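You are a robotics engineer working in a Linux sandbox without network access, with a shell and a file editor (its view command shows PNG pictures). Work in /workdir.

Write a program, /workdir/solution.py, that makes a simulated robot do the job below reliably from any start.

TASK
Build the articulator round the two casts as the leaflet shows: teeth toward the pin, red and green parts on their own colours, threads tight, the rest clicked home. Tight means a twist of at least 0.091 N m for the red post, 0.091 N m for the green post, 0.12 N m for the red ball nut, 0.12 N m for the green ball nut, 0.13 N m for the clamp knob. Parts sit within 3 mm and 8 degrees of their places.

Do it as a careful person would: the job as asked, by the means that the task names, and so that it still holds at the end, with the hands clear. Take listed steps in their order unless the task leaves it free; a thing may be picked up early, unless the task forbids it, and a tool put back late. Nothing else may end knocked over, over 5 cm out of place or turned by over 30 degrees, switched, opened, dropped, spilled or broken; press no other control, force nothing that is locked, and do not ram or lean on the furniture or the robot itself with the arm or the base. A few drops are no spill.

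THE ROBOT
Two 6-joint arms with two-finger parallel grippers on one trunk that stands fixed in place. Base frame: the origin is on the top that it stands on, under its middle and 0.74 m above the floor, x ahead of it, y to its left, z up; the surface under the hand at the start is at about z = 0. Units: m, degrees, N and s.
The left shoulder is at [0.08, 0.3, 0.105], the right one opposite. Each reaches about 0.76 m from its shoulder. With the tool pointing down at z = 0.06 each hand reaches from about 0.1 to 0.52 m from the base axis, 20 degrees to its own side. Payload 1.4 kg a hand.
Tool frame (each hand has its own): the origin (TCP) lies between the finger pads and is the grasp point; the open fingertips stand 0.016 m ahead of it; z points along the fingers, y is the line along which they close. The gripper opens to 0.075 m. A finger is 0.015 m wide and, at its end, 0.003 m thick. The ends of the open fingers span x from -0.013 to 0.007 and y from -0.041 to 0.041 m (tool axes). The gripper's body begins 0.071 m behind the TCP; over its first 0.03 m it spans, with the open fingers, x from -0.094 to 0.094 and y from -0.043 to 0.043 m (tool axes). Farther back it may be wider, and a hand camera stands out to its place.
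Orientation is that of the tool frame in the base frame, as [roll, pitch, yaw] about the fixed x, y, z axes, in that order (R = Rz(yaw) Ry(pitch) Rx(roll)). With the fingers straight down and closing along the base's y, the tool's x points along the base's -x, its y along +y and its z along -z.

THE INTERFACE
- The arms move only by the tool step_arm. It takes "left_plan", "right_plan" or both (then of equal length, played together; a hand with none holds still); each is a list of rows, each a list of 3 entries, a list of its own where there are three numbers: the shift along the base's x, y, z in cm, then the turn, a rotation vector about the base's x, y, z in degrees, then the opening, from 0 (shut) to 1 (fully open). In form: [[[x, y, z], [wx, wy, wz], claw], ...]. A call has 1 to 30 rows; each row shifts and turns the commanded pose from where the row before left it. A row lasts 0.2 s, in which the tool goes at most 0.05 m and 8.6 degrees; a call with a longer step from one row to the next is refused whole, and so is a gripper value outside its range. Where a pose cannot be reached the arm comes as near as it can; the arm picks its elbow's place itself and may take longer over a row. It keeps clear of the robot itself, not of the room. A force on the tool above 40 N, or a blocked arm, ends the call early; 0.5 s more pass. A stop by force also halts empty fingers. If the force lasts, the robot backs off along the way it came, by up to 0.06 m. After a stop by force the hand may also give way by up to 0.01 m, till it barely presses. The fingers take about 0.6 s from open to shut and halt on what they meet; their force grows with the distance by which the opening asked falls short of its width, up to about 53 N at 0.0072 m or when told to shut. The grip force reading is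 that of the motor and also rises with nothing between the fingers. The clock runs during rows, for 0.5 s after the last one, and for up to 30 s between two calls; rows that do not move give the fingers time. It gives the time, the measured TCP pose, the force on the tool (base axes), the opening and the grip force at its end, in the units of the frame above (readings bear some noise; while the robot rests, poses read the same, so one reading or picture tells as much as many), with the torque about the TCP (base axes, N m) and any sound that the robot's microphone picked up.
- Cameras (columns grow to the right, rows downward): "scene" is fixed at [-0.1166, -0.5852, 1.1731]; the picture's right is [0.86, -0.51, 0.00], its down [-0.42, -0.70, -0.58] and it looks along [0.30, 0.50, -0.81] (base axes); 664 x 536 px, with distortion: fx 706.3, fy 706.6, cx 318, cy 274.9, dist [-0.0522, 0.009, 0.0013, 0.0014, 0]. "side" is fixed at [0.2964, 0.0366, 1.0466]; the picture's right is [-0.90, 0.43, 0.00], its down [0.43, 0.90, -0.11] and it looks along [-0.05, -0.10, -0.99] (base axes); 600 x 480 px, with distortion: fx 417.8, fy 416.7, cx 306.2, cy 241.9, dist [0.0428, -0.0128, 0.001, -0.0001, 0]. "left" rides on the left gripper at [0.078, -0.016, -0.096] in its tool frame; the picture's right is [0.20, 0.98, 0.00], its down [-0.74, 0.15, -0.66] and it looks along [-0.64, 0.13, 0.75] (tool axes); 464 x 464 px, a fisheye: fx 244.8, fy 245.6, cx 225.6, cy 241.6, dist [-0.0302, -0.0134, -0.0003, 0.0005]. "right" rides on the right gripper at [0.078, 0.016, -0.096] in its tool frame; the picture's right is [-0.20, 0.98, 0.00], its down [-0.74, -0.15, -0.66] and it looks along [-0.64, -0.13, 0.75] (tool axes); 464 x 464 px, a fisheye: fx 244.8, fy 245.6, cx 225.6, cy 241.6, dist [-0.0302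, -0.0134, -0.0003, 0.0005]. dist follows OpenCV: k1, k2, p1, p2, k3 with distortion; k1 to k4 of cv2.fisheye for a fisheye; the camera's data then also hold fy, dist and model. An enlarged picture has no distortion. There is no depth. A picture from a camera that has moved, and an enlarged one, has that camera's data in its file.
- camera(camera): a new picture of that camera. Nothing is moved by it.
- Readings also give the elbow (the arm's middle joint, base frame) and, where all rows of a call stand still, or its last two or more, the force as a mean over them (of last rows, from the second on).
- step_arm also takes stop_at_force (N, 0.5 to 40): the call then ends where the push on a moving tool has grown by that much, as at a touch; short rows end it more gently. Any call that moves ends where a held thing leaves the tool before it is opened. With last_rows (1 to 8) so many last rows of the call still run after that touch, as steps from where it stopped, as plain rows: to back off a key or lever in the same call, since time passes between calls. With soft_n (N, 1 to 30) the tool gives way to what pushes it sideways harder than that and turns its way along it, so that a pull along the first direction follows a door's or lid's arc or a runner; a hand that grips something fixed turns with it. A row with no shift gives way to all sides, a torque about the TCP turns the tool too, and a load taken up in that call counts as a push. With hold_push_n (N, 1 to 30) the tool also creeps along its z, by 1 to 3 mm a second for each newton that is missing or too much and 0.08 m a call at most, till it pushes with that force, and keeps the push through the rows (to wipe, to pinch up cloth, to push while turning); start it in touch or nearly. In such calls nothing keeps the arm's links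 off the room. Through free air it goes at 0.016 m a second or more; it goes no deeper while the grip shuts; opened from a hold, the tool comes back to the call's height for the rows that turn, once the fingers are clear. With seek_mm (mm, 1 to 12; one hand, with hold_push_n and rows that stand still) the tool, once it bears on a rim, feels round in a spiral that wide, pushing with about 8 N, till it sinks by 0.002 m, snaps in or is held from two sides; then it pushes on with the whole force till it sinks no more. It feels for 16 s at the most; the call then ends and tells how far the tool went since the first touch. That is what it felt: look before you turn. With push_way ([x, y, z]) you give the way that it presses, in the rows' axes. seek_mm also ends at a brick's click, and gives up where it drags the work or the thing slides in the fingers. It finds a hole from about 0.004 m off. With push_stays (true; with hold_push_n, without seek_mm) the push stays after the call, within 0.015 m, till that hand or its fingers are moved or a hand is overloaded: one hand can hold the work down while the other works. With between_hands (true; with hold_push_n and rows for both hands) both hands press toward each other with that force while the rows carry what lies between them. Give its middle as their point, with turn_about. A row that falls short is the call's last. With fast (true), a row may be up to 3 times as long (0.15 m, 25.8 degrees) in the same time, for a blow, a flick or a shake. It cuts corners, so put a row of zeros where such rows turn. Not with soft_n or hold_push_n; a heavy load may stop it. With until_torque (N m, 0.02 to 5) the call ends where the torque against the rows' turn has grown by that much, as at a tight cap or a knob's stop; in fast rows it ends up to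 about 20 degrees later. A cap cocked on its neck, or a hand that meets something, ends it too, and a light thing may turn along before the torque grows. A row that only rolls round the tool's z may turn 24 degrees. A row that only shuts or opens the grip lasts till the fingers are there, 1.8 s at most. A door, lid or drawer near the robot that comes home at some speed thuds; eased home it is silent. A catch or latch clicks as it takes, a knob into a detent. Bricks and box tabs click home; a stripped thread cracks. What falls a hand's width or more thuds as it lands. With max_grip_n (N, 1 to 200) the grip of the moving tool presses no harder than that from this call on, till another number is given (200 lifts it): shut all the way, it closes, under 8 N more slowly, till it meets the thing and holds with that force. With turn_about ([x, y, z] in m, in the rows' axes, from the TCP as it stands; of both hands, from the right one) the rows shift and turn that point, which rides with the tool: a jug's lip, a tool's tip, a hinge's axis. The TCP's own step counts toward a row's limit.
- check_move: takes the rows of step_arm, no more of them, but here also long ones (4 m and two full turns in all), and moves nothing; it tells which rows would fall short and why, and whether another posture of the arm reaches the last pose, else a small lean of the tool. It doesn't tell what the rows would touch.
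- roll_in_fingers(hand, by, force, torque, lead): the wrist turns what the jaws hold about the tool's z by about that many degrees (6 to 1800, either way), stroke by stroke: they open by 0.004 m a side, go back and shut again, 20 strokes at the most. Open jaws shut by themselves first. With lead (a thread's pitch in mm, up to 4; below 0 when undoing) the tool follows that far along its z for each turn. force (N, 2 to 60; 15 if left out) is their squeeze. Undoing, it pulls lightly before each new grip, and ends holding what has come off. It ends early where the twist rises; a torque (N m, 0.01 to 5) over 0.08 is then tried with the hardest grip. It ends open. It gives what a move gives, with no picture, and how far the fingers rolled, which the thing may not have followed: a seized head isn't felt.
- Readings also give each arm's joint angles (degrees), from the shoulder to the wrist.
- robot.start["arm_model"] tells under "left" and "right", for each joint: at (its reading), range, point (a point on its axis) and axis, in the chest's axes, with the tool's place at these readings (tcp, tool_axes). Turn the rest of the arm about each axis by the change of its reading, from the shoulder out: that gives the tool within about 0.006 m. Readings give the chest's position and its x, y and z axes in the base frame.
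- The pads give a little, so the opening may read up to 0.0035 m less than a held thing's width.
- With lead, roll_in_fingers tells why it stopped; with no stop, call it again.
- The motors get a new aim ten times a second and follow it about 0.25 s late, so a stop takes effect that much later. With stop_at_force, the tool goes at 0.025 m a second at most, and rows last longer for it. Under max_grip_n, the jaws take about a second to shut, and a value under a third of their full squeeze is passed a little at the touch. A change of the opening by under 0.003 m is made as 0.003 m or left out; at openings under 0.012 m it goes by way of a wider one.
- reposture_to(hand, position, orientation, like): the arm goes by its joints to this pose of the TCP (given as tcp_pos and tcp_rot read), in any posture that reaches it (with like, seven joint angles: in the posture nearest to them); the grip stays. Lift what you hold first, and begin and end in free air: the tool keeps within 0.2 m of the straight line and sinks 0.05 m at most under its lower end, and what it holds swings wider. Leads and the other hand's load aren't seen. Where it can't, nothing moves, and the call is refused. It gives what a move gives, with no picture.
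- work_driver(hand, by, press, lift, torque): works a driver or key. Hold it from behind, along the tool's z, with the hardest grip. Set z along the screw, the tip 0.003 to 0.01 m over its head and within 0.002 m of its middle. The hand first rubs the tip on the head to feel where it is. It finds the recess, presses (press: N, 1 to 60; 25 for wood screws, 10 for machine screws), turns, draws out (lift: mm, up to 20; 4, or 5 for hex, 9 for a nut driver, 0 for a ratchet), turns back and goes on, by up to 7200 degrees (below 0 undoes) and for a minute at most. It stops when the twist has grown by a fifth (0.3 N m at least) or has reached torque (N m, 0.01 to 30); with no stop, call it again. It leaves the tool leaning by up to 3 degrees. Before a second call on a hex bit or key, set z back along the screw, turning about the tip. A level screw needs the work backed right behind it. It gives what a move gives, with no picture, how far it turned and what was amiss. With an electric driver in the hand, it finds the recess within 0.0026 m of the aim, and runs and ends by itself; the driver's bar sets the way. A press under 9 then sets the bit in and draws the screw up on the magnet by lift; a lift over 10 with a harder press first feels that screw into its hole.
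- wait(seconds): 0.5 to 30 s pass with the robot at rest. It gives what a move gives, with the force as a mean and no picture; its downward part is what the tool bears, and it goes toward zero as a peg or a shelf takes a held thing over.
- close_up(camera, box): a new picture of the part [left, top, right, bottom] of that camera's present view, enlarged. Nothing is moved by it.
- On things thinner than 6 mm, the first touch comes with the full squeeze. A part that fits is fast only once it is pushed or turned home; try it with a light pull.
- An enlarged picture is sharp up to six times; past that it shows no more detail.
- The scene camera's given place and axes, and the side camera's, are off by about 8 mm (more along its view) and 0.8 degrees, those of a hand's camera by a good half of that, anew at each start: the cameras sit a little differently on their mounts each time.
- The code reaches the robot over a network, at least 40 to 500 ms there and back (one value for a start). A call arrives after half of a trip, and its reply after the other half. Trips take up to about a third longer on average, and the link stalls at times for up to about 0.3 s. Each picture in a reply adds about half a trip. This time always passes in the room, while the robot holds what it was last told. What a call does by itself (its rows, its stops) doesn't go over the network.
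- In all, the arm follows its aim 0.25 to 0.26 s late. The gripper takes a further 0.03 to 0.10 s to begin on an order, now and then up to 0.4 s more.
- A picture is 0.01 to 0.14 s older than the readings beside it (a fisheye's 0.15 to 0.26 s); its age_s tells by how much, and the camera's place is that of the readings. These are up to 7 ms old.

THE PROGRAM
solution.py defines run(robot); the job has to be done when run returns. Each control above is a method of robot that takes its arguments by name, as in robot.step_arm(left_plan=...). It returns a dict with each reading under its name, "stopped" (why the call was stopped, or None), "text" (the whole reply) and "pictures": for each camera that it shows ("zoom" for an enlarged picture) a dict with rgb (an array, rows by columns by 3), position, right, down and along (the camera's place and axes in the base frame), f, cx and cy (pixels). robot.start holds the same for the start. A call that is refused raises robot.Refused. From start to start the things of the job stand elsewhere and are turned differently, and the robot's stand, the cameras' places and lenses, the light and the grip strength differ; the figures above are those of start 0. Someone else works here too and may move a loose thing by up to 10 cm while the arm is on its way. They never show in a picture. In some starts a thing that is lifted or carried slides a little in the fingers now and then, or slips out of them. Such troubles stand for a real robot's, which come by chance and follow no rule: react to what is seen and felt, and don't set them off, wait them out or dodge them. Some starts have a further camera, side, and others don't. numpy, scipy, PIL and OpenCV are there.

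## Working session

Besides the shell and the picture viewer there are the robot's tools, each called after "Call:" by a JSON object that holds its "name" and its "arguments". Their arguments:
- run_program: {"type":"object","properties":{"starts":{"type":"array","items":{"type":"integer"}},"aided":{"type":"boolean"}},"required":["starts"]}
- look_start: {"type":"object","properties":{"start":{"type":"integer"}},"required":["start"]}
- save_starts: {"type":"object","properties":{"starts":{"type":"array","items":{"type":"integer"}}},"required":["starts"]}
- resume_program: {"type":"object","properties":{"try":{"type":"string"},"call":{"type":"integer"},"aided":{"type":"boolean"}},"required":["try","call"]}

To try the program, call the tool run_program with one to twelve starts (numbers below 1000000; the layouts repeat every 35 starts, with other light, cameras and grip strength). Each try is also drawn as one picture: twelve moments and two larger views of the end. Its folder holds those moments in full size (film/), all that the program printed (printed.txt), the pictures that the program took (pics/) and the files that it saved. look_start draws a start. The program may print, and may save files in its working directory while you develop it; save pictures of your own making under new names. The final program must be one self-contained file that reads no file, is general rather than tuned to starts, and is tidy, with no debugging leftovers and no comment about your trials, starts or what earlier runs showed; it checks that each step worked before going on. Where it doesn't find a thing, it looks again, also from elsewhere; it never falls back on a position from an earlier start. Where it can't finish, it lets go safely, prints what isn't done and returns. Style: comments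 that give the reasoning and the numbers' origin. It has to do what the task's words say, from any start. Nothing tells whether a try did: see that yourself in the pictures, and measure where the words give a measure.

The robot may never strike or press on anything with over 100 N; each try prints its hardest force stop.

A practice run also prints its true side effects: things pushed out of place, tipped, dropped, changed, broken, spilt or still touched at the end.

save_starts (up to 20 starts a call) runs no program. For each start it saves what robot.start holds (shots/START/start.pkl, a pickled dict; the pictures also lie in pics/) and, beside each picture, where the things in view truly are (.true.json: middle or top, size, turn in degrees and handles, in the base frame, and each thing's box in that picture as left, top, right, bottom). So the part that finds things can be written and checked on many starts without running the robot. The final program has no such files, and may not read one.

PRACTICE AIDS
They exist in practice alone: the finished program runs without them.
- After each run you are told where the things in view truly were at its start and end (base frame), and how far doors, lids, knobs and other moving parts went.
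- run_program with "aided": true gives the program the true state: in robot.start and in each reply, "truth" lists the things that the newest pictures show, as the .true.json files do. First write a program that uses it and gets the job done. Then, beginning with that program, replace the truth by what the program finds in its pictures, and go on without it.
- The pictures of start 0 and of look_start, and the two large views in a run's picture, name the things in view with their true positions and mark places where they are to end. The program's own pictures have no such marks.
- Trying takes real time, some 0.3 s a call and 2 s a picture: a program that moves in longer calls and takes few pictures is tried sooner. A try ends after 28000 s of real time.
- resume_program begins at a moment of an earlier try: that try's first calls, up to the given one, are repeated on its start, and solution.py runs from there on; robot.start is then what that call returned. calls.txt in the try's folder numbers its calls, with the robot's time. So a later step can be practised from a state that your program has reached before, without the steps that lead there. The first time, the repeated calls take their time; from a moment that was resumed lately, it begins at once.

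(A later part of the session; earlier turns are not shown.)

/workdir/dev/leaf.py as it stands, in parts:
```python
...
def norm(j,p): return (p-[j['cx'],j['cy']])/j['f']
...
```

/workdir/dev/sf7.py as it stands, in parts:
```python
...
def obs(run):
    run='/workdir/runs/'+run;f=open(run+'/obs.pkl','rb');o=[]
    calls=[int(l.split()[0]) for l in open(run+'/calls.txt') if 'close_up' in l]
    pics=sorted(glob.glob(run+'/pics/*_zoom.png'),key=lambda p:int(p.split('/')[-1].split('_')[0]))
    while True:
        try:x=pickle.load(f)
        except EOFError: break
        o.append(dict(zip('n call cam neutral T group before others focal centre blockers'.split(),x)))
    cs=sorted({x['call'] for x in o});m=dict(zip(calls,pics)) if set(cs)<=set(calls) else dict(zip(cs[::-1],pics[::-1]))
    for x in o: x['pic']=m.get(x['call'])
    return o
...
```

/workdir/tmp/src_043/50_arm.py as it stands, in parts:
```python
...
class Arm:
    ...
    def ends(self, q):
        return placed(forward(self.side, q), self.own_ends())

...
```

View /workdir/runs/043_start151/film.png

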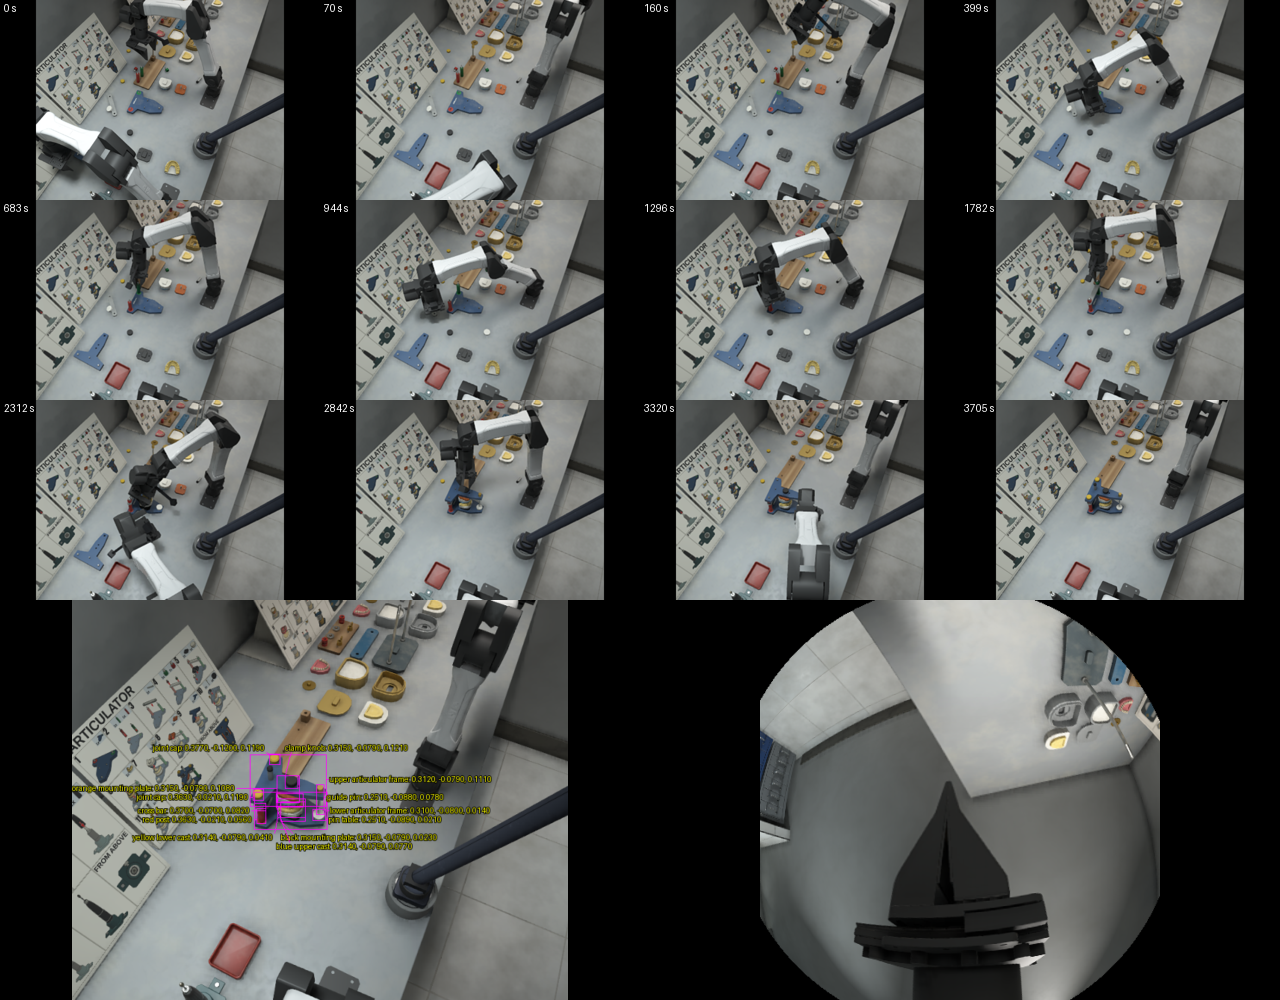

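```bash
cd /workdir && for s in 151 117 142; do ls runs/043_start$s/pics | wc -l; ls runs/043_start$s/pics | tail -4; done; tail -5 runs/043_start117/calls.txt | cut -c1-300; cat dev/cs.py; python3 -c "
from PIL import Image
print(Image.open('runs/043_start117/film/11_3295s.png').size)"; grep -n "support" src/38_kit.py src/32_parts.py
```

```text
1296
985_zoom.json
985_zoom.png
999_zoom.json
999_zoom.png
1456
989_zoom.json
989_zoom.png
991_zoom.json
991_zoom.png
5974
995_zoom.json
995_zoom.png
999_zoom.json
999_zoom.png
2372 3288.0 s step_arm
2373 3288.8 s step_arm
2374 3289.6 s step_arm
2375 3290.4 s step_arm
2376 3295.3 s step_arm
# cs.py RUN t0 t1 [step]: contact sheet of the pictures taken between two robot times
import sys,cv2,numpy as np,os,glob
run,t0,t1=sys.argv[1],float(sys.argv[2]),float(sys.argv[3]);step=int(sys.argv[4]) if len(sys.argv)>4 else 1
d='/workdir/runs/%s/'%run
fs={int(os.path.basename(f).split('_')[0]):f for f in glob.glob(d+'pics/*.png')}
out=[]
for l in open(d+'calls.txt'):
    n,t=int(l.split()[0]),float(l.split()[1])
    if t0<=t<=t1 and n in fs: out.append((n,t))
out=out[::step][:48];ims=[]
for n,t in out:
    im=cv2.imread(fs[n]);s=200/max(im.shape[:2]);im=cv2.resize(im,None,fx=s,fy=s,interpolation=cv2.INTER_AREA)
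    im=cv2.copyMakeBorder(im,0,200-im.shape[0],0,200-im.shape[1],0);cv2.putText(im,'%d %.0fs'%(n,t),(3,14),0,0.45,(0,0,255),1);ims.append(im)
ims+=[np.zeros_like(ims[0])]*(-len(ims)%8);cv2.imwrite('/workdir/tmp/m.png',np.vstack([np.hstack(ims[i:i+8]) for i in range(0,len(ims),8)]))
(640, 400)
src/38_kit.py:115:    support = Part("support pin", support_pin(), BLACK, (0, 46, 114), top, ROUND, (90, None, 0),
src/38_kit.py:120:    return [frame, *posts, bar, *nuts, black, table, lower, upper, orange, top, pin, knob, support, *caps]
src/32_parts.py:125:def support_pin():
```

```bash
cd /workdir && cat src/38_kit.py | sed -n 40,120p; grep -n "def tighten" -A62 src/74_fit.py
```

```text
    seat: its place in the lower frame, and the part that carries it.
    spins: how many turns about z leave it the same.
    rests: which way may be up when it lies about, as angles for leaning().
    grips: the point between the pads, the line of closing, the width, and the range of how far the
        fingertips may pass that point. The rare ones serve to get it out of a tight place.
    travel: how far it goes down from first meeting a peg to its seat; thread: how much of that is screwed.
    twist: what the task asks of a thread, in N m.
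    layings: the ways, besides the first of rests, that it may be set down for a new grip.
    loose: it neither screws nor clicks, but is held by later parts.
    mark: a sphere round the feature that tells which way it lies, where its outline does not.
    """

    def __init__(self, name, shape, colour, seat, on=None, spins=1, rests=(0,), grips=(), travel=0, thread=0,
                 twist=0.0, layings=(), loose=False, mark=None):
        super().__init__(shape, pose(0.27 * X))         # till it is seen, the search for it begins mid-bench
        self.name, self.colour, self.on, self.spins, self.loose = name, colour, on, spins, loose
        self.seat, self.stages, self.thread = pose(np.multiply(seat, MM)), np.ravel(travel) * MM, thread * MM
        self.travel = self.stages[0]
        self.usual = count_usual(rests)
        self.rests = [leaning(rest) if np.isscalar(rest) else rest for rest in rests if rest is not None]
        self.layings = [(self.rests[0], 0.0)] + [(leaning(angle), 1.0) for angle in layings]
        self.grips = grips_at(grips, spins == ROUND)
        self.small = shape.radius < 0.025 or spins == ROUND   # such a one often lies on top of another
        self.score = self.best_score = 0.0              # how well it shows where it is taken to be, and has shown
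        self.home = self.clicked = False
        self.offered = False                            # whether it has been brought down to its seat
        self.mark, self.twist, self.turned = mark, twist, 0.0
        self.cramped = 0                                # how often there seemed to be no room to take it
        self.duds = []                                  # where it seemed to be, but was not from close by

    def resting(self, up, yaws):
        """Its poses with that way up and its middle over the origin, one for each of the yaws."""
        rotation = swing(up, Z) if up[2] > -0.999 else rot(X * math.pi)
        place = -rotation @ self.shape.middle
        place[2] = -(self.shape.hull @ up).min()
        return pose(rotation=rot(np.outer(yaws, Z))) @ pose(place, rotation)


def kit():
    """The parts in the order of the leaflet. Seats and travels follow from the shapes' heights and pegs."""
    disc, hole = (0, 38, None, 180, 90, 142), (0, 0, 0, 5.5)
    frame = Part("lower frame", lower_frame(), BLUE, (0, 0, 0))
    posts = [Part(name + " post", post(colour), colour, (x, 56, 16), frame, ROUND, (0, None, 90),
                  [((0, 0, 50), Y, 16, (4, 17))], travel=11, thread=4, twist=0.091, layings=(90,))
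             for name, colour, x in (("red", RED, -50), ("green", GREEN, 50))]
    bar = Part("cross bar", cross_bar(), STEEL, (0, 56, 78), frame, 2, (0, None, 90),
               [((x, 0, 3.9), Y, 19.8, (0, 3)) for x in (0, -25, 25)], travel=17, loose=True)
    nuts = [Part(name + " ball nut", ball_nut(colour), colour, (x, 56, 86), on, ROUND, (90, 108, 0),
                 [((0, 0, 6.5), Y, 17.7, (1.5, 8)), None, ((0, 0, 12.2), Z, 24.4, (4, 4))], travel=9, thread=6, twist=0.12)
            for name, colour, x, on in (("red", RED, -50, posts[0]), ("green", GREEN, 50, posts[1]))]
    plate_grips = [((0, 0, 4), line, width, (0, 12)) for line, width in ((X, 58), (Y, 50), (X + Y, 65), (Y - X, 65))]
    plate_grips += [None] + [((x * way, y * way, 4), line, width, (1, 2.3))
                             for x, y, line, width in ((0, 13, X, 58), (16, 0, Y, 50)) for way in (-1, 1)]
    cast_faces = [(0, 5, X, 59.4), (0, 0, Y, 54), (6.5, 0, (0.63, 0.77, 0), 62.7), (-6.5, 0, (-0.63, 0.77, 0), 62.7)]

    def cast_grips(z, less, depths):
        return [((x, y, z), line, width - less, depths) for x, y, line, width in cast_faces] + [None] + [
            ((x, y, z + 3.5), line, width - less, (1.5, 2.8)) for x, y, line, width in [(0, 17, X, 59.4), *cast_faces]]
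    black = Part("black plate", black_plate(), BLACK, (0, 0, 16), frame, 2, (0, None, 180, 90), plate_grips,
                 travel=7, layings=(90,), loose=True, mark=(0, 0, 11, 17))
    table = Part("pin table", pin_table(), WHITE, (0, -64, 16), frame, ROUND, disc,
                 [((0, 0, 5.5), Y, 28, (1.5, 8))], travel=6, layings=(90, 97), mark=hole)
    lower = Part("lower cast", lower_cast(), YELLOW, (0, 0, 24), black, 1, (0, None, 180, -90),
                 cast_grips(6, 0, (1.5, 12)), travel=5, layings=(-90,), loose=True)
    upper = Part("upper cast", upper_cast(), WHITE, (0, 0, 56), lower, 1, (0, None, 180, -90),
                 cast_grips(30, 0.8, (3, 12)), travel=5, layings=(-90,), loose=True)
    orange = Part("orange plate", orange_plate(), ORANGE, (0, 0, 93), upper, 1, (0, None, 139, -139, 90),
                  plate_grips, travel=5, layings=(90,), loose=True, mark=(0, -17, 12, 6))
    top = Part("upper frame", upper_frame(), BLUE, (0, 0, 101), orange, 1, (0, None, 180, -90),
               [((0, 15, 6.5), X, 40, (1.5, 12)), None, ((0, -18, 6.5), X, 40, (3, 4.3))],
               travel=(22, 9), layings=(-90,), loose=True, mark=(0, 46, 17, 6))
    pin = Part("guide pin", guide_pin(), YELLOW, (0, -64, 26), top, ROUND, (0, None, -87),
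               [((0, 0, 96), Y, 13.8, (3, 8))], travel=88, loose=True)
    knob = Part("clamp knob", clamp_knob(), BLACK, (0, 0, 114), orange, ROUND, disc,
                [((0, 0, 8.5), Y, 25.6, (2, 7))], travel=9, thread=6, twist=0.13, layings=(90, 97), mark=hole)
    support = Part("support pin", support_pin(), BLACK, (0, 46, 114), top, ROUND, (90, None, 0),
                   [((0, 0, 22), Y, 12, (1.5, 12)), None, ((0, 0, 7), Y, 12, (3, 3)), ((0, 0, 33), Y, 13, (3, 3)),
                    ((0, 0, 20.1), Z, 40.2, (3, 3))], travel=7)
    caps = [Part("joint cap", joint_cap(), YELLOW, (x, 56, 114), top, ROUND, (0, 38, 180, None, 90, 142),
                 [((0, 0, 4.5), Y, 22, (0, 8))], travel=6, layings=(90, 97), mark=hole) for x in (-50, 50)]
    return [frame, *posts, bar, *nuts, black, table, lower, upper, orange, top, pin, knob, support, *caps]
243:    def tighten(self, part):
244-        """Screws a part down in strokes: a light grip runs it nearly home by the count of its turns, and a
245-        firm one goes on till the twist has risen by more than the task asks in two strokes on end."""
246-        frame = self.bench.frame
247-        arm, width, tools = plan_strokes(self.bench, part, seat_of(part))
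248-        sweep = shifted(tools, -seat_of(part)[:3, 3])
249-        # With the fingers in the arm's plane, the friction of joints 2 and 3 does not show as a twist.
250-        middle = np.abs(inverse(arm.side, tools[:max(1, len(tools) - 8)])[:, 5] + FIRM_STROKE / 2).argmin()
251-
252-        def tool(number):
253-            return shifted(sweep[number], seat_of(part)[:3, 3] + Z * max(turns_left(part), 0) / (2 * math.pi) * PITCH)
254-
255-        def swing_to(number):
256-            """Goes round the part with open fingers, and looks to set them right again. A fast swing may
257-            sag by 5 mm, so it is made higher, or a fingertip would catch on what lies under the part."""
258-            path = inverse(arm.side, shifted(tool(slice(None)), Z * 4.5 * MM))
259-            now = np.abs(path[:, 5] - arm.wrist.q[5]).argmin()
260-            self.go(arm, path[np.linspace(now, number, 2 + abs(number - now)).round().astype(int)], speed=0.12, fast=True)
261-            self.see_mounted(arm, part)
262-            align(number)
263-
264-        def align(number):
265-            """Set too low, the fingers would grip what lies under the part as well."""
266-            for _ in range(4):
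267-                here = apply(arm.wrist.T, TIP)
268-                step = apply(tool(number), TIP) - here
269-                if np.linalg.norm(step[:2]) > 0.012:
270-                    raise Setback(f"the fingers are no longer round the {part.name}")
271-                if np.linalg.norm(step[:2]) < 1.5 * MM and -2.5 * MM < step[2] < 1.5 * MM:
272-                    return
273-                arm.creep(arm.fine_turns(here, step + 0.5 * MM * Z, 0) * (1, 1, 1, 1, 1, 0))
274-        arm.opening = float(opening_for(width + SWEEP_PLAY))
275-        self.travel(arm, self.above(arm, part, tool(middle)))
276-        self.need_articulator(arm.camera, *self.bench.fixed)
277-        arm.creep(self.close_in(arm, lambda: tool(middle), TIP, lambda: self.see_mounted(arm, part), 1 * MM, 0.0) * np.eye(6)[1])
278-        align(middle)
279-        # The first stroke, on a thread that still runs free, shows what twist is read without any.
280-        push, hard = 12, 0
281-        idle = min(np.median(self.stroke(arm, part, width, FIRM_STROKE, push, 2 * IDLE_TWIST)), IDLE_TWIST)
282-        for _ in range(60):
283-            if turns_left(part) > 30 * DEG:
284-                swing_to(0)
285-                self.stroke(arm, part, width, min(turns_left(part) - 20 * DEG, (len(sweep) - 1) * 5 * DEG))
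286-        for _ in range(20):                             # two whole turns, in case the light grip has slipped
287-            swing_to(middle)
288-            heading, enough = yaw_of(frame.T), idle + part.twist + TWIST_MARGIN
289-            twists = self.stroke(arm, part, width, FIRM_STROKE, push, enough)
290-            if twists[-1] > enough - TWIST_MARGIN:
291-                self.see_articulator(arm.camera, part)
292-            # Where the frame turns along the thread is at its end, and only a harder push gives more twist.
293-            dragged = wrapped(heading - yaw_of(frame.T)) > 8 * DEG
294-            push = min(push + 4 * dragged, 20)
295-            hard = hard + 1 if twists[-2:][0] > enough - 0.7 * TWIST_MARGIN * dragged else 0
296-            if hard == 2:
297-                self.withdraw(arm, part)
298-                frame.score *= self.see_articulator(arm.camera, part)
299-                return
300-        raise Setback(f"the {part.name} does not get tight")
```

```bash
cd /workdir && cat > dev/ends.py <<'EOF'
# ends.py RUN starts...: for each, the last enlarged pictures that the program took
import sys,cv2,numpy as np,os,glob
rows=[]
for s in sys.argv[2:]:
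    d='/workdir/runs/%s_start%s/'%(sys.argv[1],s)
    fs=sorted(glob.glob(d+'pics/*_zoom.png'),key=lambda f:int(os.path.basename(f).split('_')[0]))
    ims=[]
    for f in [fs[-9],fs[-6],fs[-3],fs[-1]]:
        im=cv2.imread(f);k=300/max(im.shape[:2]);im=cv2.resize(im,None,fx=k,fy=k,interpolation=cv2.INTER_AREA)
        im=cv2.copyMakeBorder(im,0,300-im.shape[0],0,300-im.shape[1],0);cv2.putText(im,s+' '+os.path.basename(f)[:-9],(3,16),0,0.6,(0,0,255),2);ims.append(im)
    im=cv2.imread(sorted(glob.glob(d+'film/*.png'))[-1]);ims.append(cv2.resize(im,(480,300),interpolation=cv2.INTER_AREA))
    rows.append(np.hstack(ims))
cv2.imwrite('/workdir/tmp/m.png',np.vstack(rows))
EOF
python3 dev/ends.py 043 151 117 118 119 127 && cp tmp/m.png tmp/m1.png && python3 dev/ends.py 043 134 136 138 145 142 && cp tmp/m.png tmp/m2.png
```

```text
(no output)
```

View /workdir/tmp/m1.png

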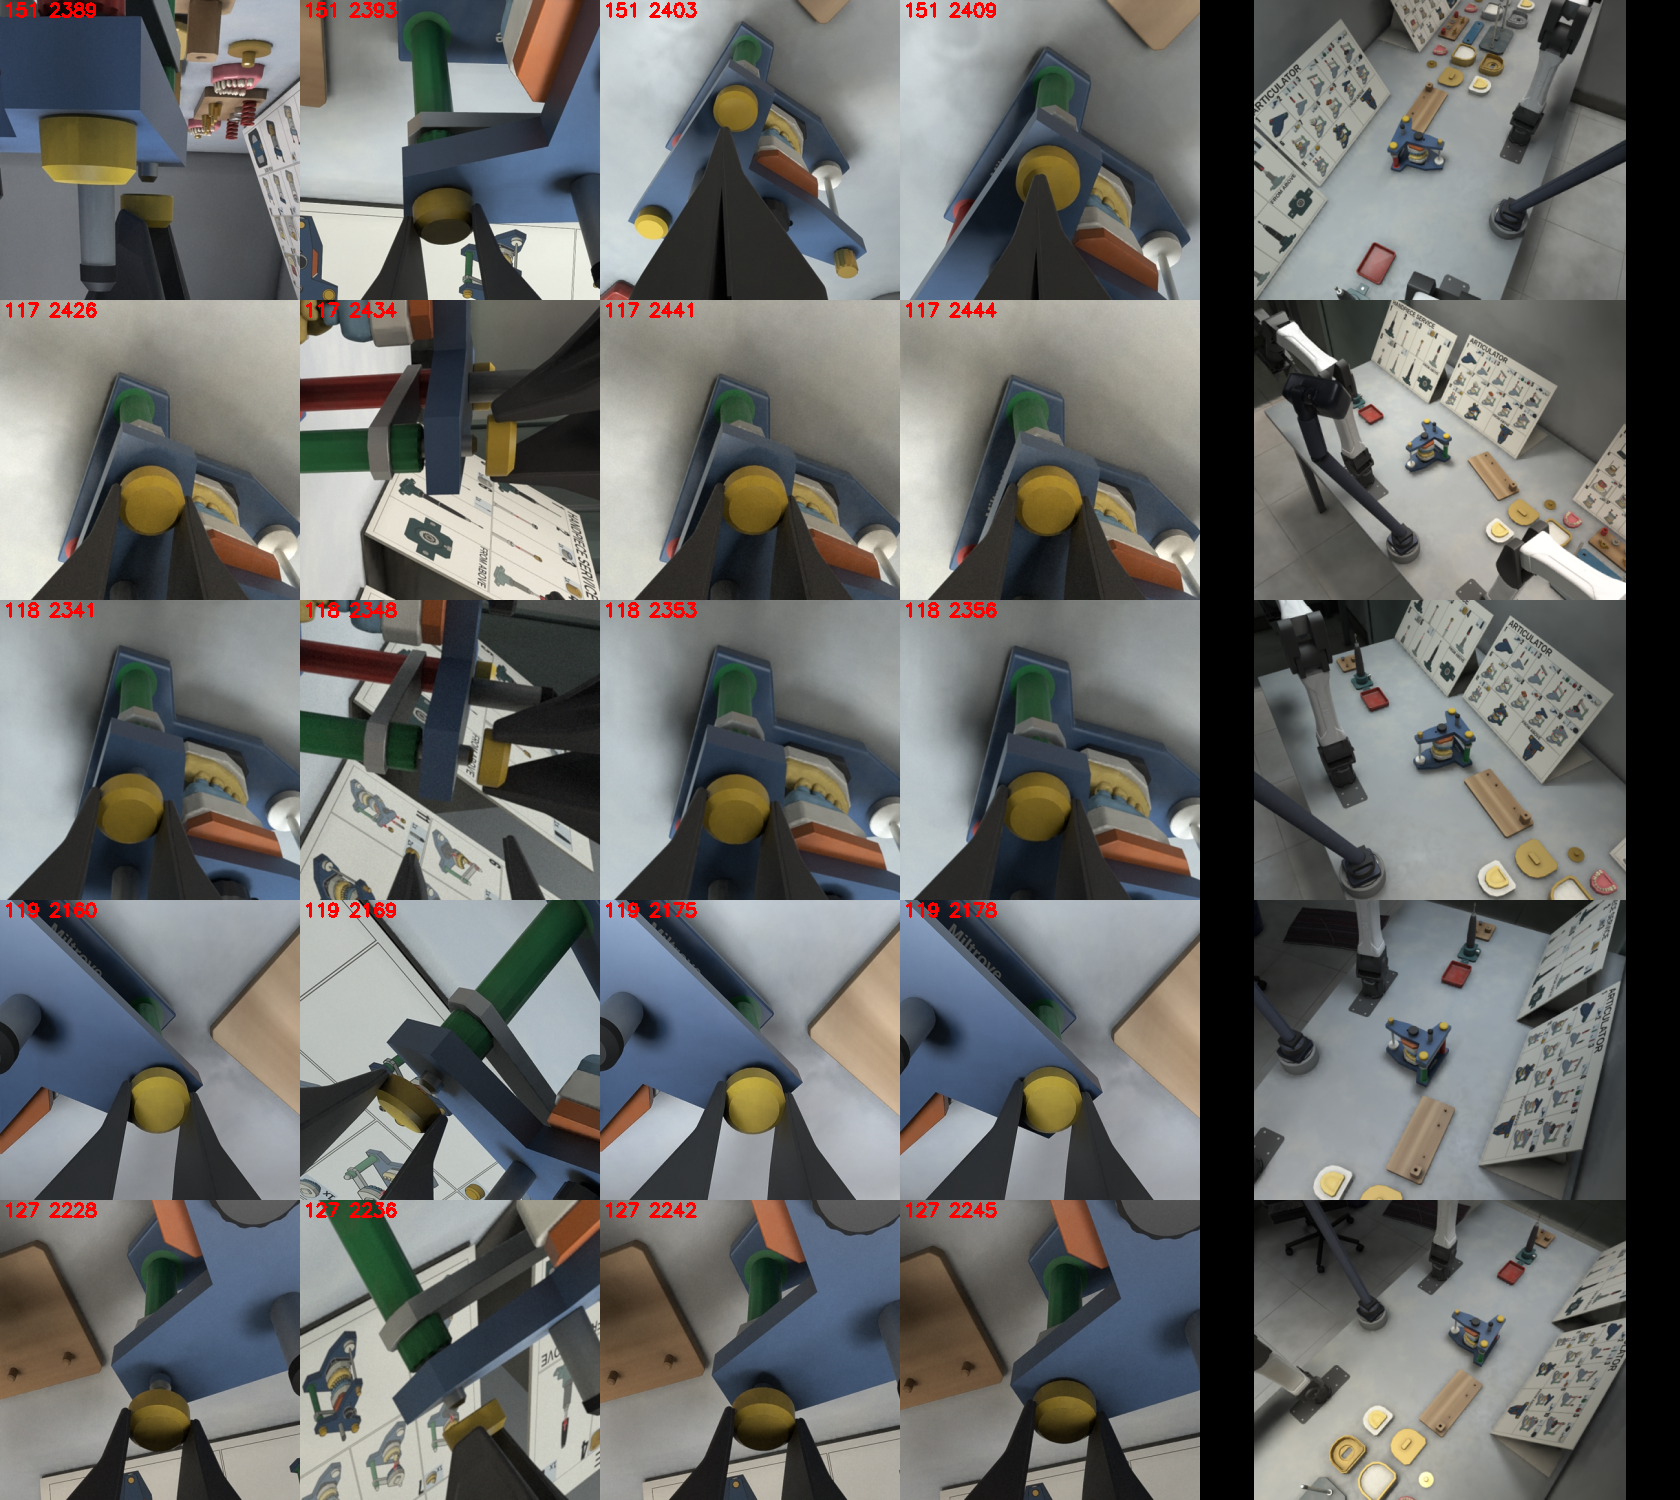

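View /workdir/tmp/m2.png

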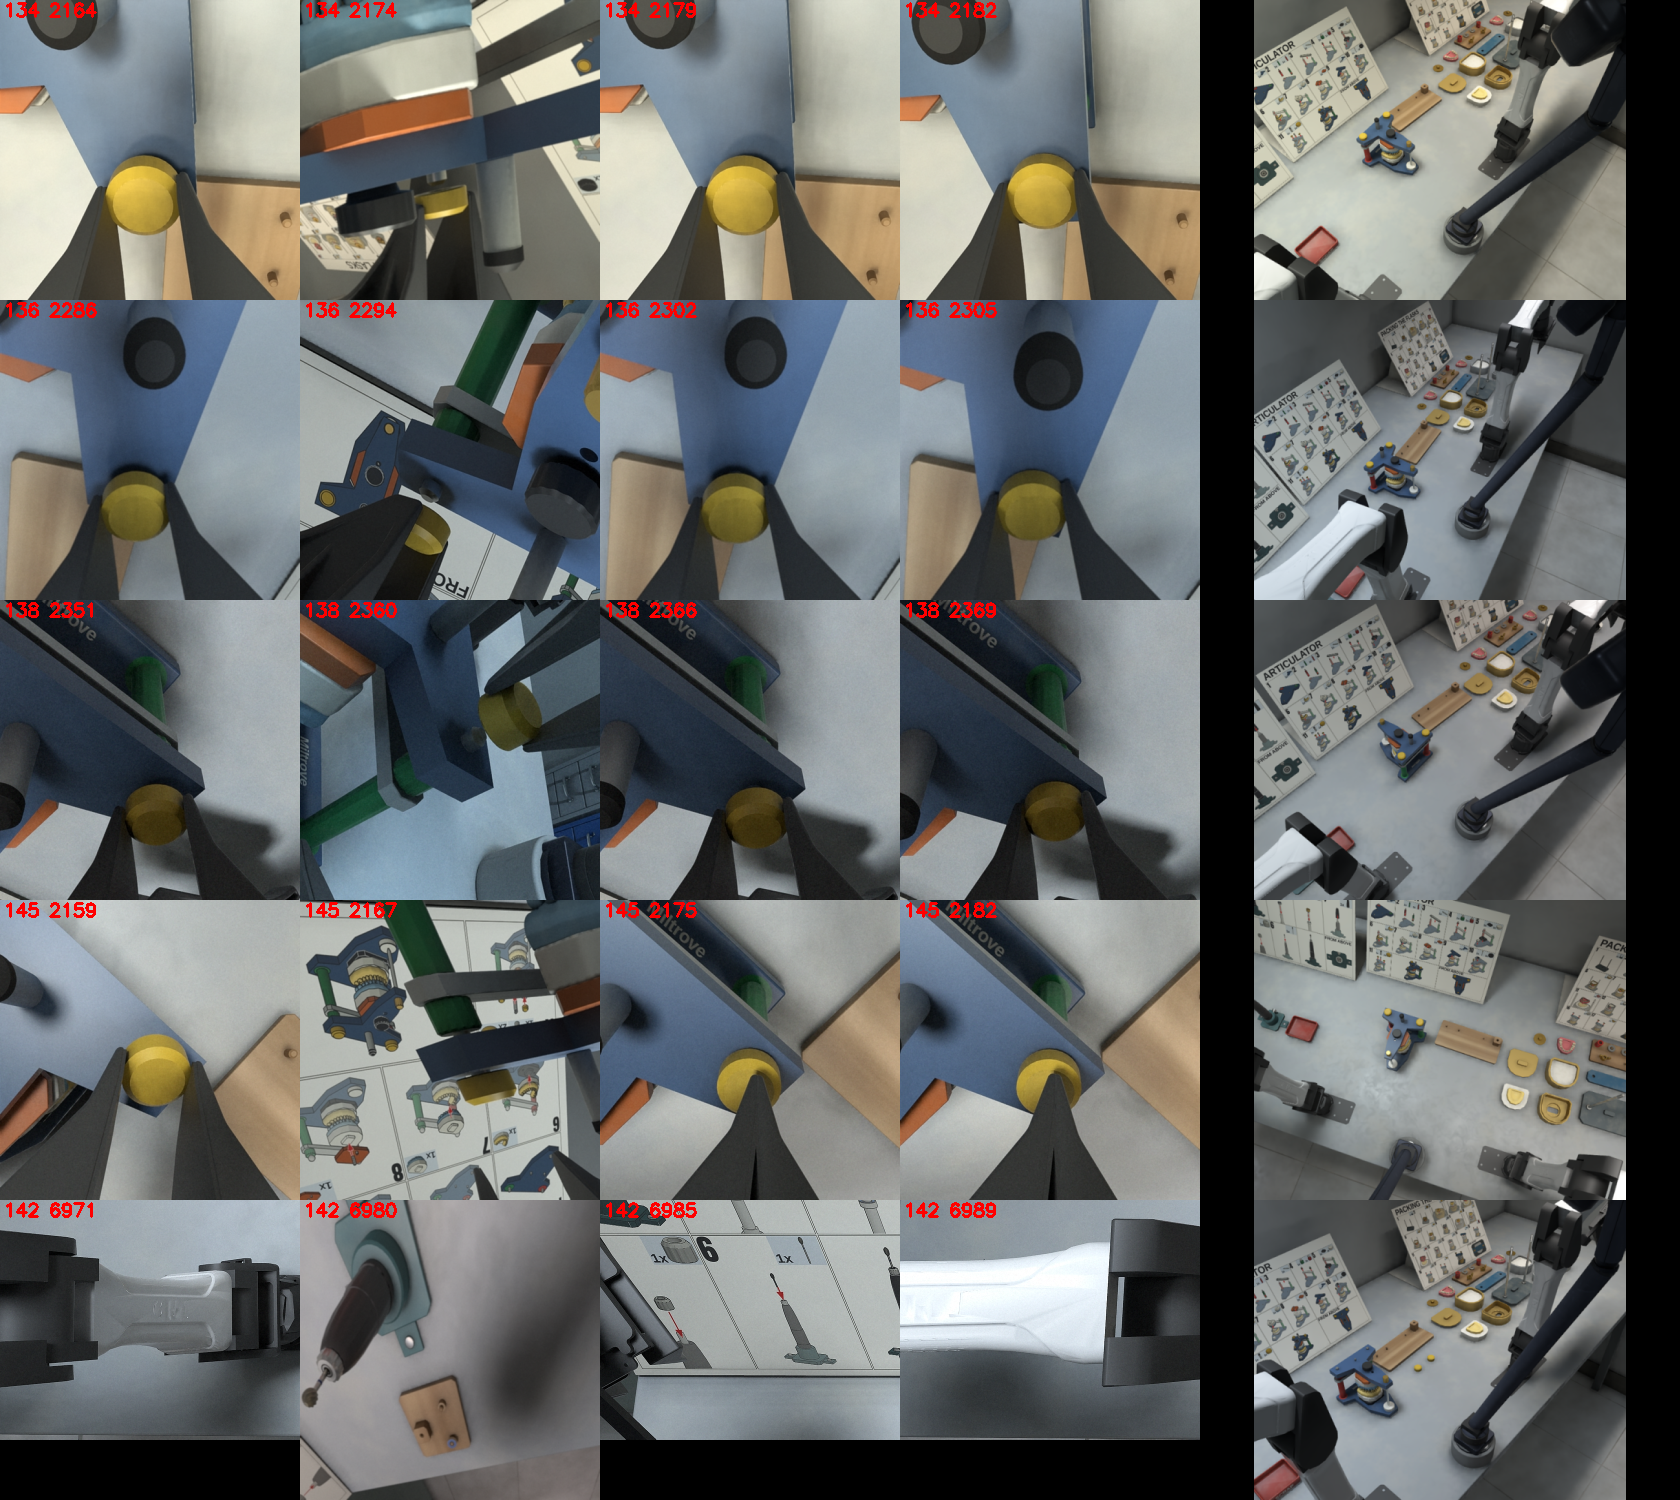

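```bash
cd /workdir && cat > tmp/meas.py <<'EOF'
import numpy as np
# truth at the end, from the tool's reply (mm, degrees):
# frame black lower upper orange bar top pin table rpost gpost rnut gnut knob cap cap
D={151:"310 -80 14 -81|315 -79 23 -82|314 -79 41 -83|314 -79 77 -85|315 -79 108 -86|370 -70 82 -81|312 -79 111 -82|251 -88 78|251 -89 21|363 -21 56|378 -120 56|363 -21 98|378 -120 98|315 -79 121|363 -21 119|377 -120 119",
117:"278 239 14 -88|283 239 23 91|283 239 41 -91|283 239 77 -92|284 239 108 -93|339 241 82 -88|281 239 111 -88|219 237 78|219 237 21|338 291 56|341 191 56|338 291 98|341 191 98|284 239 121|338 291 119|341 191 119",
118:"331 238 14 -93|336 238 23 -94|335 238 41 -95|335 238 77 -96|336 238 108 -98|391 235 82 -94|333 239 111 -94|271 243 78|272 242 21|394 285 56|389 185 56|394 285 98|389 185 98|336 238 121|395 285 119|388 185 119",
119:"273 126 14 -94|278 126 23 -95|278 126 41 -96|278 126 77 -98|278 126 108 -100|334 122 82 -94|276 127 111 -95|214 132 78|215 131 21|338 171 56|330 72 56|338 171 98|330 72 98|278 126 121|339 172 119|330 72 119",
127:"315 132 14 -84|320 132 23 96|319 132 41 -85|319 132 77 -87|320 132 108 -89|375 139 82 96|317 133 111 -84|255 127 78|256 125 21|370 188 56|381 89 56|370 188 98|381 89 98|320 132 121|370 188 119|380 89 119",
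134:"300 -71 14 -86|305 -70 23 -86|304 -71 41 -87|304 -70 77 -89|305 -71 108 -90|361 -66 82 -85|303 -70 111 -86|241 -74 78|241 -75 21|357 -16 56|365 -116 56|357 -16 98|365 -116 98|305 -71 121|358 -16 119|365 -116 119",
136:"267 -19 14 -91|272 -20 23 88|272 -20 41 -94|272 -20 77 -94|272 -20 108 -96|329 -20 82 -91|270 -19 111 -91|208 -18 78|208 -18 21|330 29 56|327 -71 56|330 29 98|327 -71 98|272 -20 121|330 29 119|327 -71 119",
138:"303 -11 14 95|298 -11 23 -85|298 -11 41 94|298 -11 77 93|298 -11 108 91|242 -17 82 -85|301 -11 111 95|362 -6 78|362 -6 21|247 -67 56|238 33 56|247 -67 98|238 33 98|298 -11 121|247 -66 119|238 33 119",
145:"301 131 14 -91|306 130 23 88|305 130 41 -93|305 130 77 -94|306 130 108 -96|362 130 82 89|303 131 111 -91|241 133 78|242 132 21|363 179 56|361 79 56|363 179 98|361 79 98|306 130 121|363 179 119|361 80 119"}
names="black lower upper orange bar top pin table rpost gpost rnut gnut knob cap cap".split()
seat=np.array([(0,0),(0,0),(0,0),(0,0),(0,56),(0,-2.5),(0,-64),(0,-64),(-50,56),(50,56),(-50,56),(50,56),(0,0),(-50,56),(50,56)])+(0,5)
for s,t in D.items():
    r=[list(map(float,x.split())) for x in t.split('|')];a=np.radians(r[0][3]);R=np.array([[np.cos(a),-np.sin(a)],[np.sin(a),np.cos(a)]])
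    off=[np.linalg.norm((np.array(p[:2])-r[0][:2])@R-q) for p,q in zip(r[1:],seat)]
    turn=[abs((p[3]-r[0][3]+h/2)%h-h/2) for p,h in zip(r[1:7],(180,360,360,360,180,360))]
    print(s,'worst offset %.1f mm (%s), worst turn %.0f (%s)'%(max(off),names[int(np.argmax(off))],max(turn),names[int(np.argmax(turn))]),[int(p[2]) for p in r[1:]])
EOF
python3 tmp/meas.py; ls runs/043_start142/film; awk '{print $4}' runs/043_start142/calls.txt | sort | uniq -c; python3 dev/cs.py 043_start142 1700 3400 12; cp tmp/m.png tmp/m1.png
```

```text
151 worst offset 1.4 mm (pin), worst turn 5 (orange) [23, 41, 77, 108, 82, 111, 78, 21, 56, 56, 98, 98, 121, 119, 119]
117 worst offset 1.0 mm (orange), worst turn 5 (orange) [23, 41, 77, 108, 82, 111, 78, 21, 56, 56, 98, 98, 121, 119, 119]
118 worst offset 2.2 mm (pin), worst turn 5 (orange) [23, 41, 77, 108, 82, 111, 78, 21, 56, 56, 98, 98, 121, 119, 119]
119 worst offset 1.9 mm (pin), worst turn 6 (orange) [23, 41, 77, 108, 82, 111, 78, 21, 56, 56, 98, 98, 121, 119, 119]
127 worst offset 1.8 mm (pin), worst turn 5 (orange) [23, 41, 77, 108, 82, 111, 78, 21, 56, 56, 98, 98, 121, 119, 119]
134 worst offset 1.2 mm (upper), worst turn 4 (orange) [23, 41, 77, 108, 82, 111, 78, 21, 56, 56, 98, 98, 121, 119, 119]
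136 worst offset 1.5 mm (rpost), worst turn 5 (orange) [23, 41, 77, 108, 82, 111, 78, 21, 56, 56, 98, 98, 121, 119, 119]
138 worst offset 1.0 mm (rpost), worst turn 4 (orange) [23, 41, 77, 108, 82, 111, 78, 21, 56, 56, 98, 98, 121, 119, 119]
145 worst offset 1.4 mm (pin), worst turn 5 (orange) [23, 41, 77, 108, 82, 111, 78, 21, 56, 56, 98, 98, 121, 119, 119]
00_0s.png
01_149s.png
02_395s.png
03_956s.png
04_1459s.png
05_2445s.png
06_3008s.png
07_4107s.png
08_5052s.png
09_6886s.png
10_8041s.png
11_9276s.png
     32 camera
   2951 close_up
    713 reposture_to
   3198 step_arm
```

View /workdir/runs/043_start142/film.png

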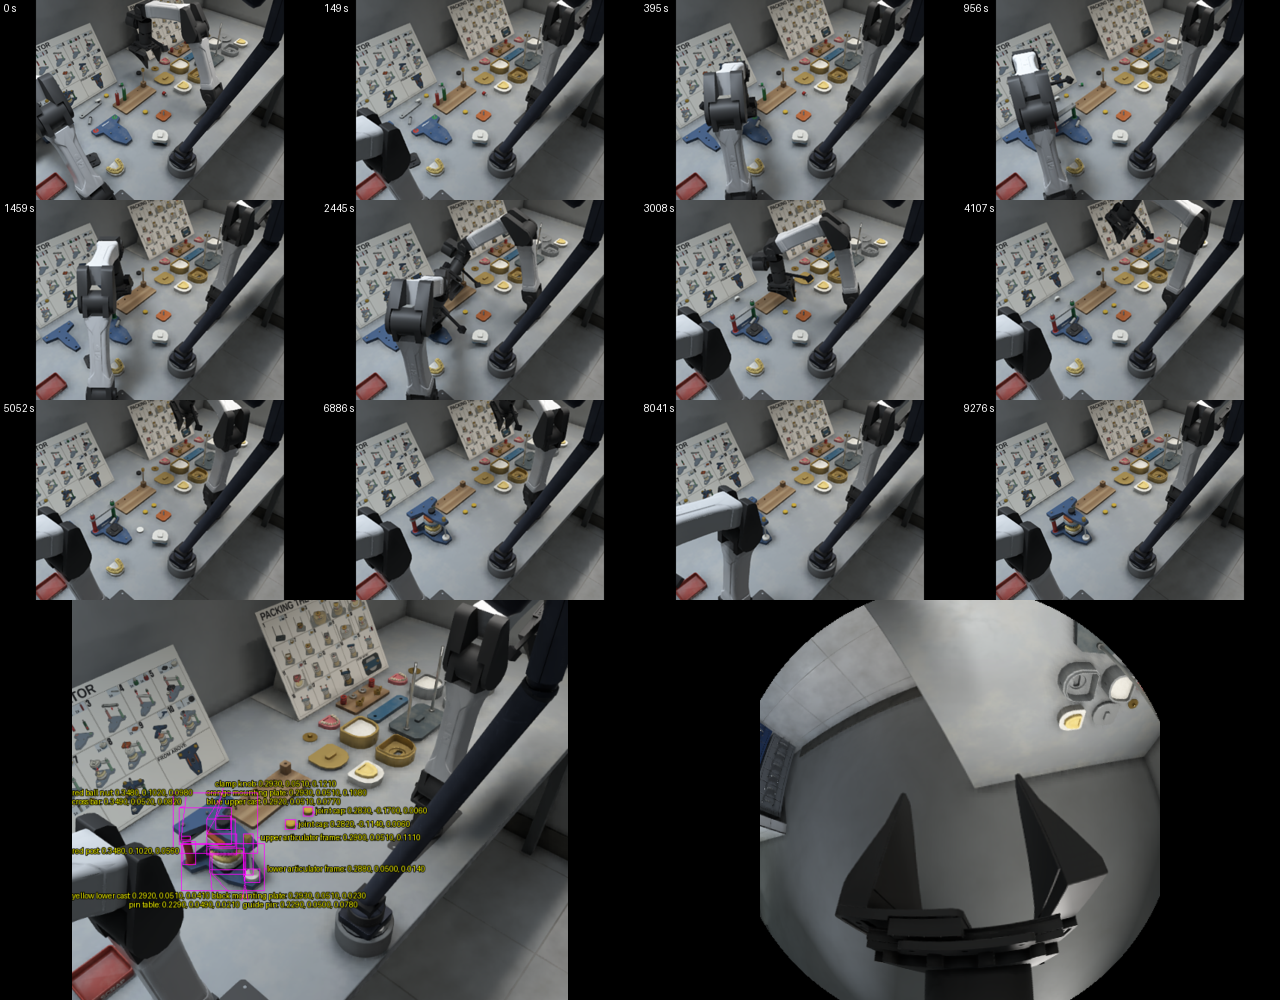

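```bash
cd /workdir && python3 - <<'EOF'
import cv2,numpy as np,glob
d='runs/043_start142/film/'
fs=sorted(glob.glob(d+'*.png'))
ims=[]
for k in (1,6,7,8,9,11):
    im=cv2.imread(fs[k])[130:330,90:370];im=cv2.resize(im,None,fx=2.2,fy=2.2,interpolation=cv2.INTER_CUBIC);cv2.putText(im,fs[k].split('/')[-1],(3,16),0,0.6,(0,0,255),2);ims.append(im)
cv2.imwrite('tmp/m1.png',np.vstack([np.hstack(ims[:3]),np.hstack(ims[3:])]))
EOF
python3 dev/cs.py 043_start142 6400 7400 8; cp tmp/m.png tmp/m2.png; ls shots | head -50 | tr '\n' ' '
```

```text
0 1 10 107 11 116 12 13 14 15 16 17 18 19 2 20 21 22 23 24 25 26 27 28 29 3 30 31 32 33 34 4 5 6 7 8 9 
```

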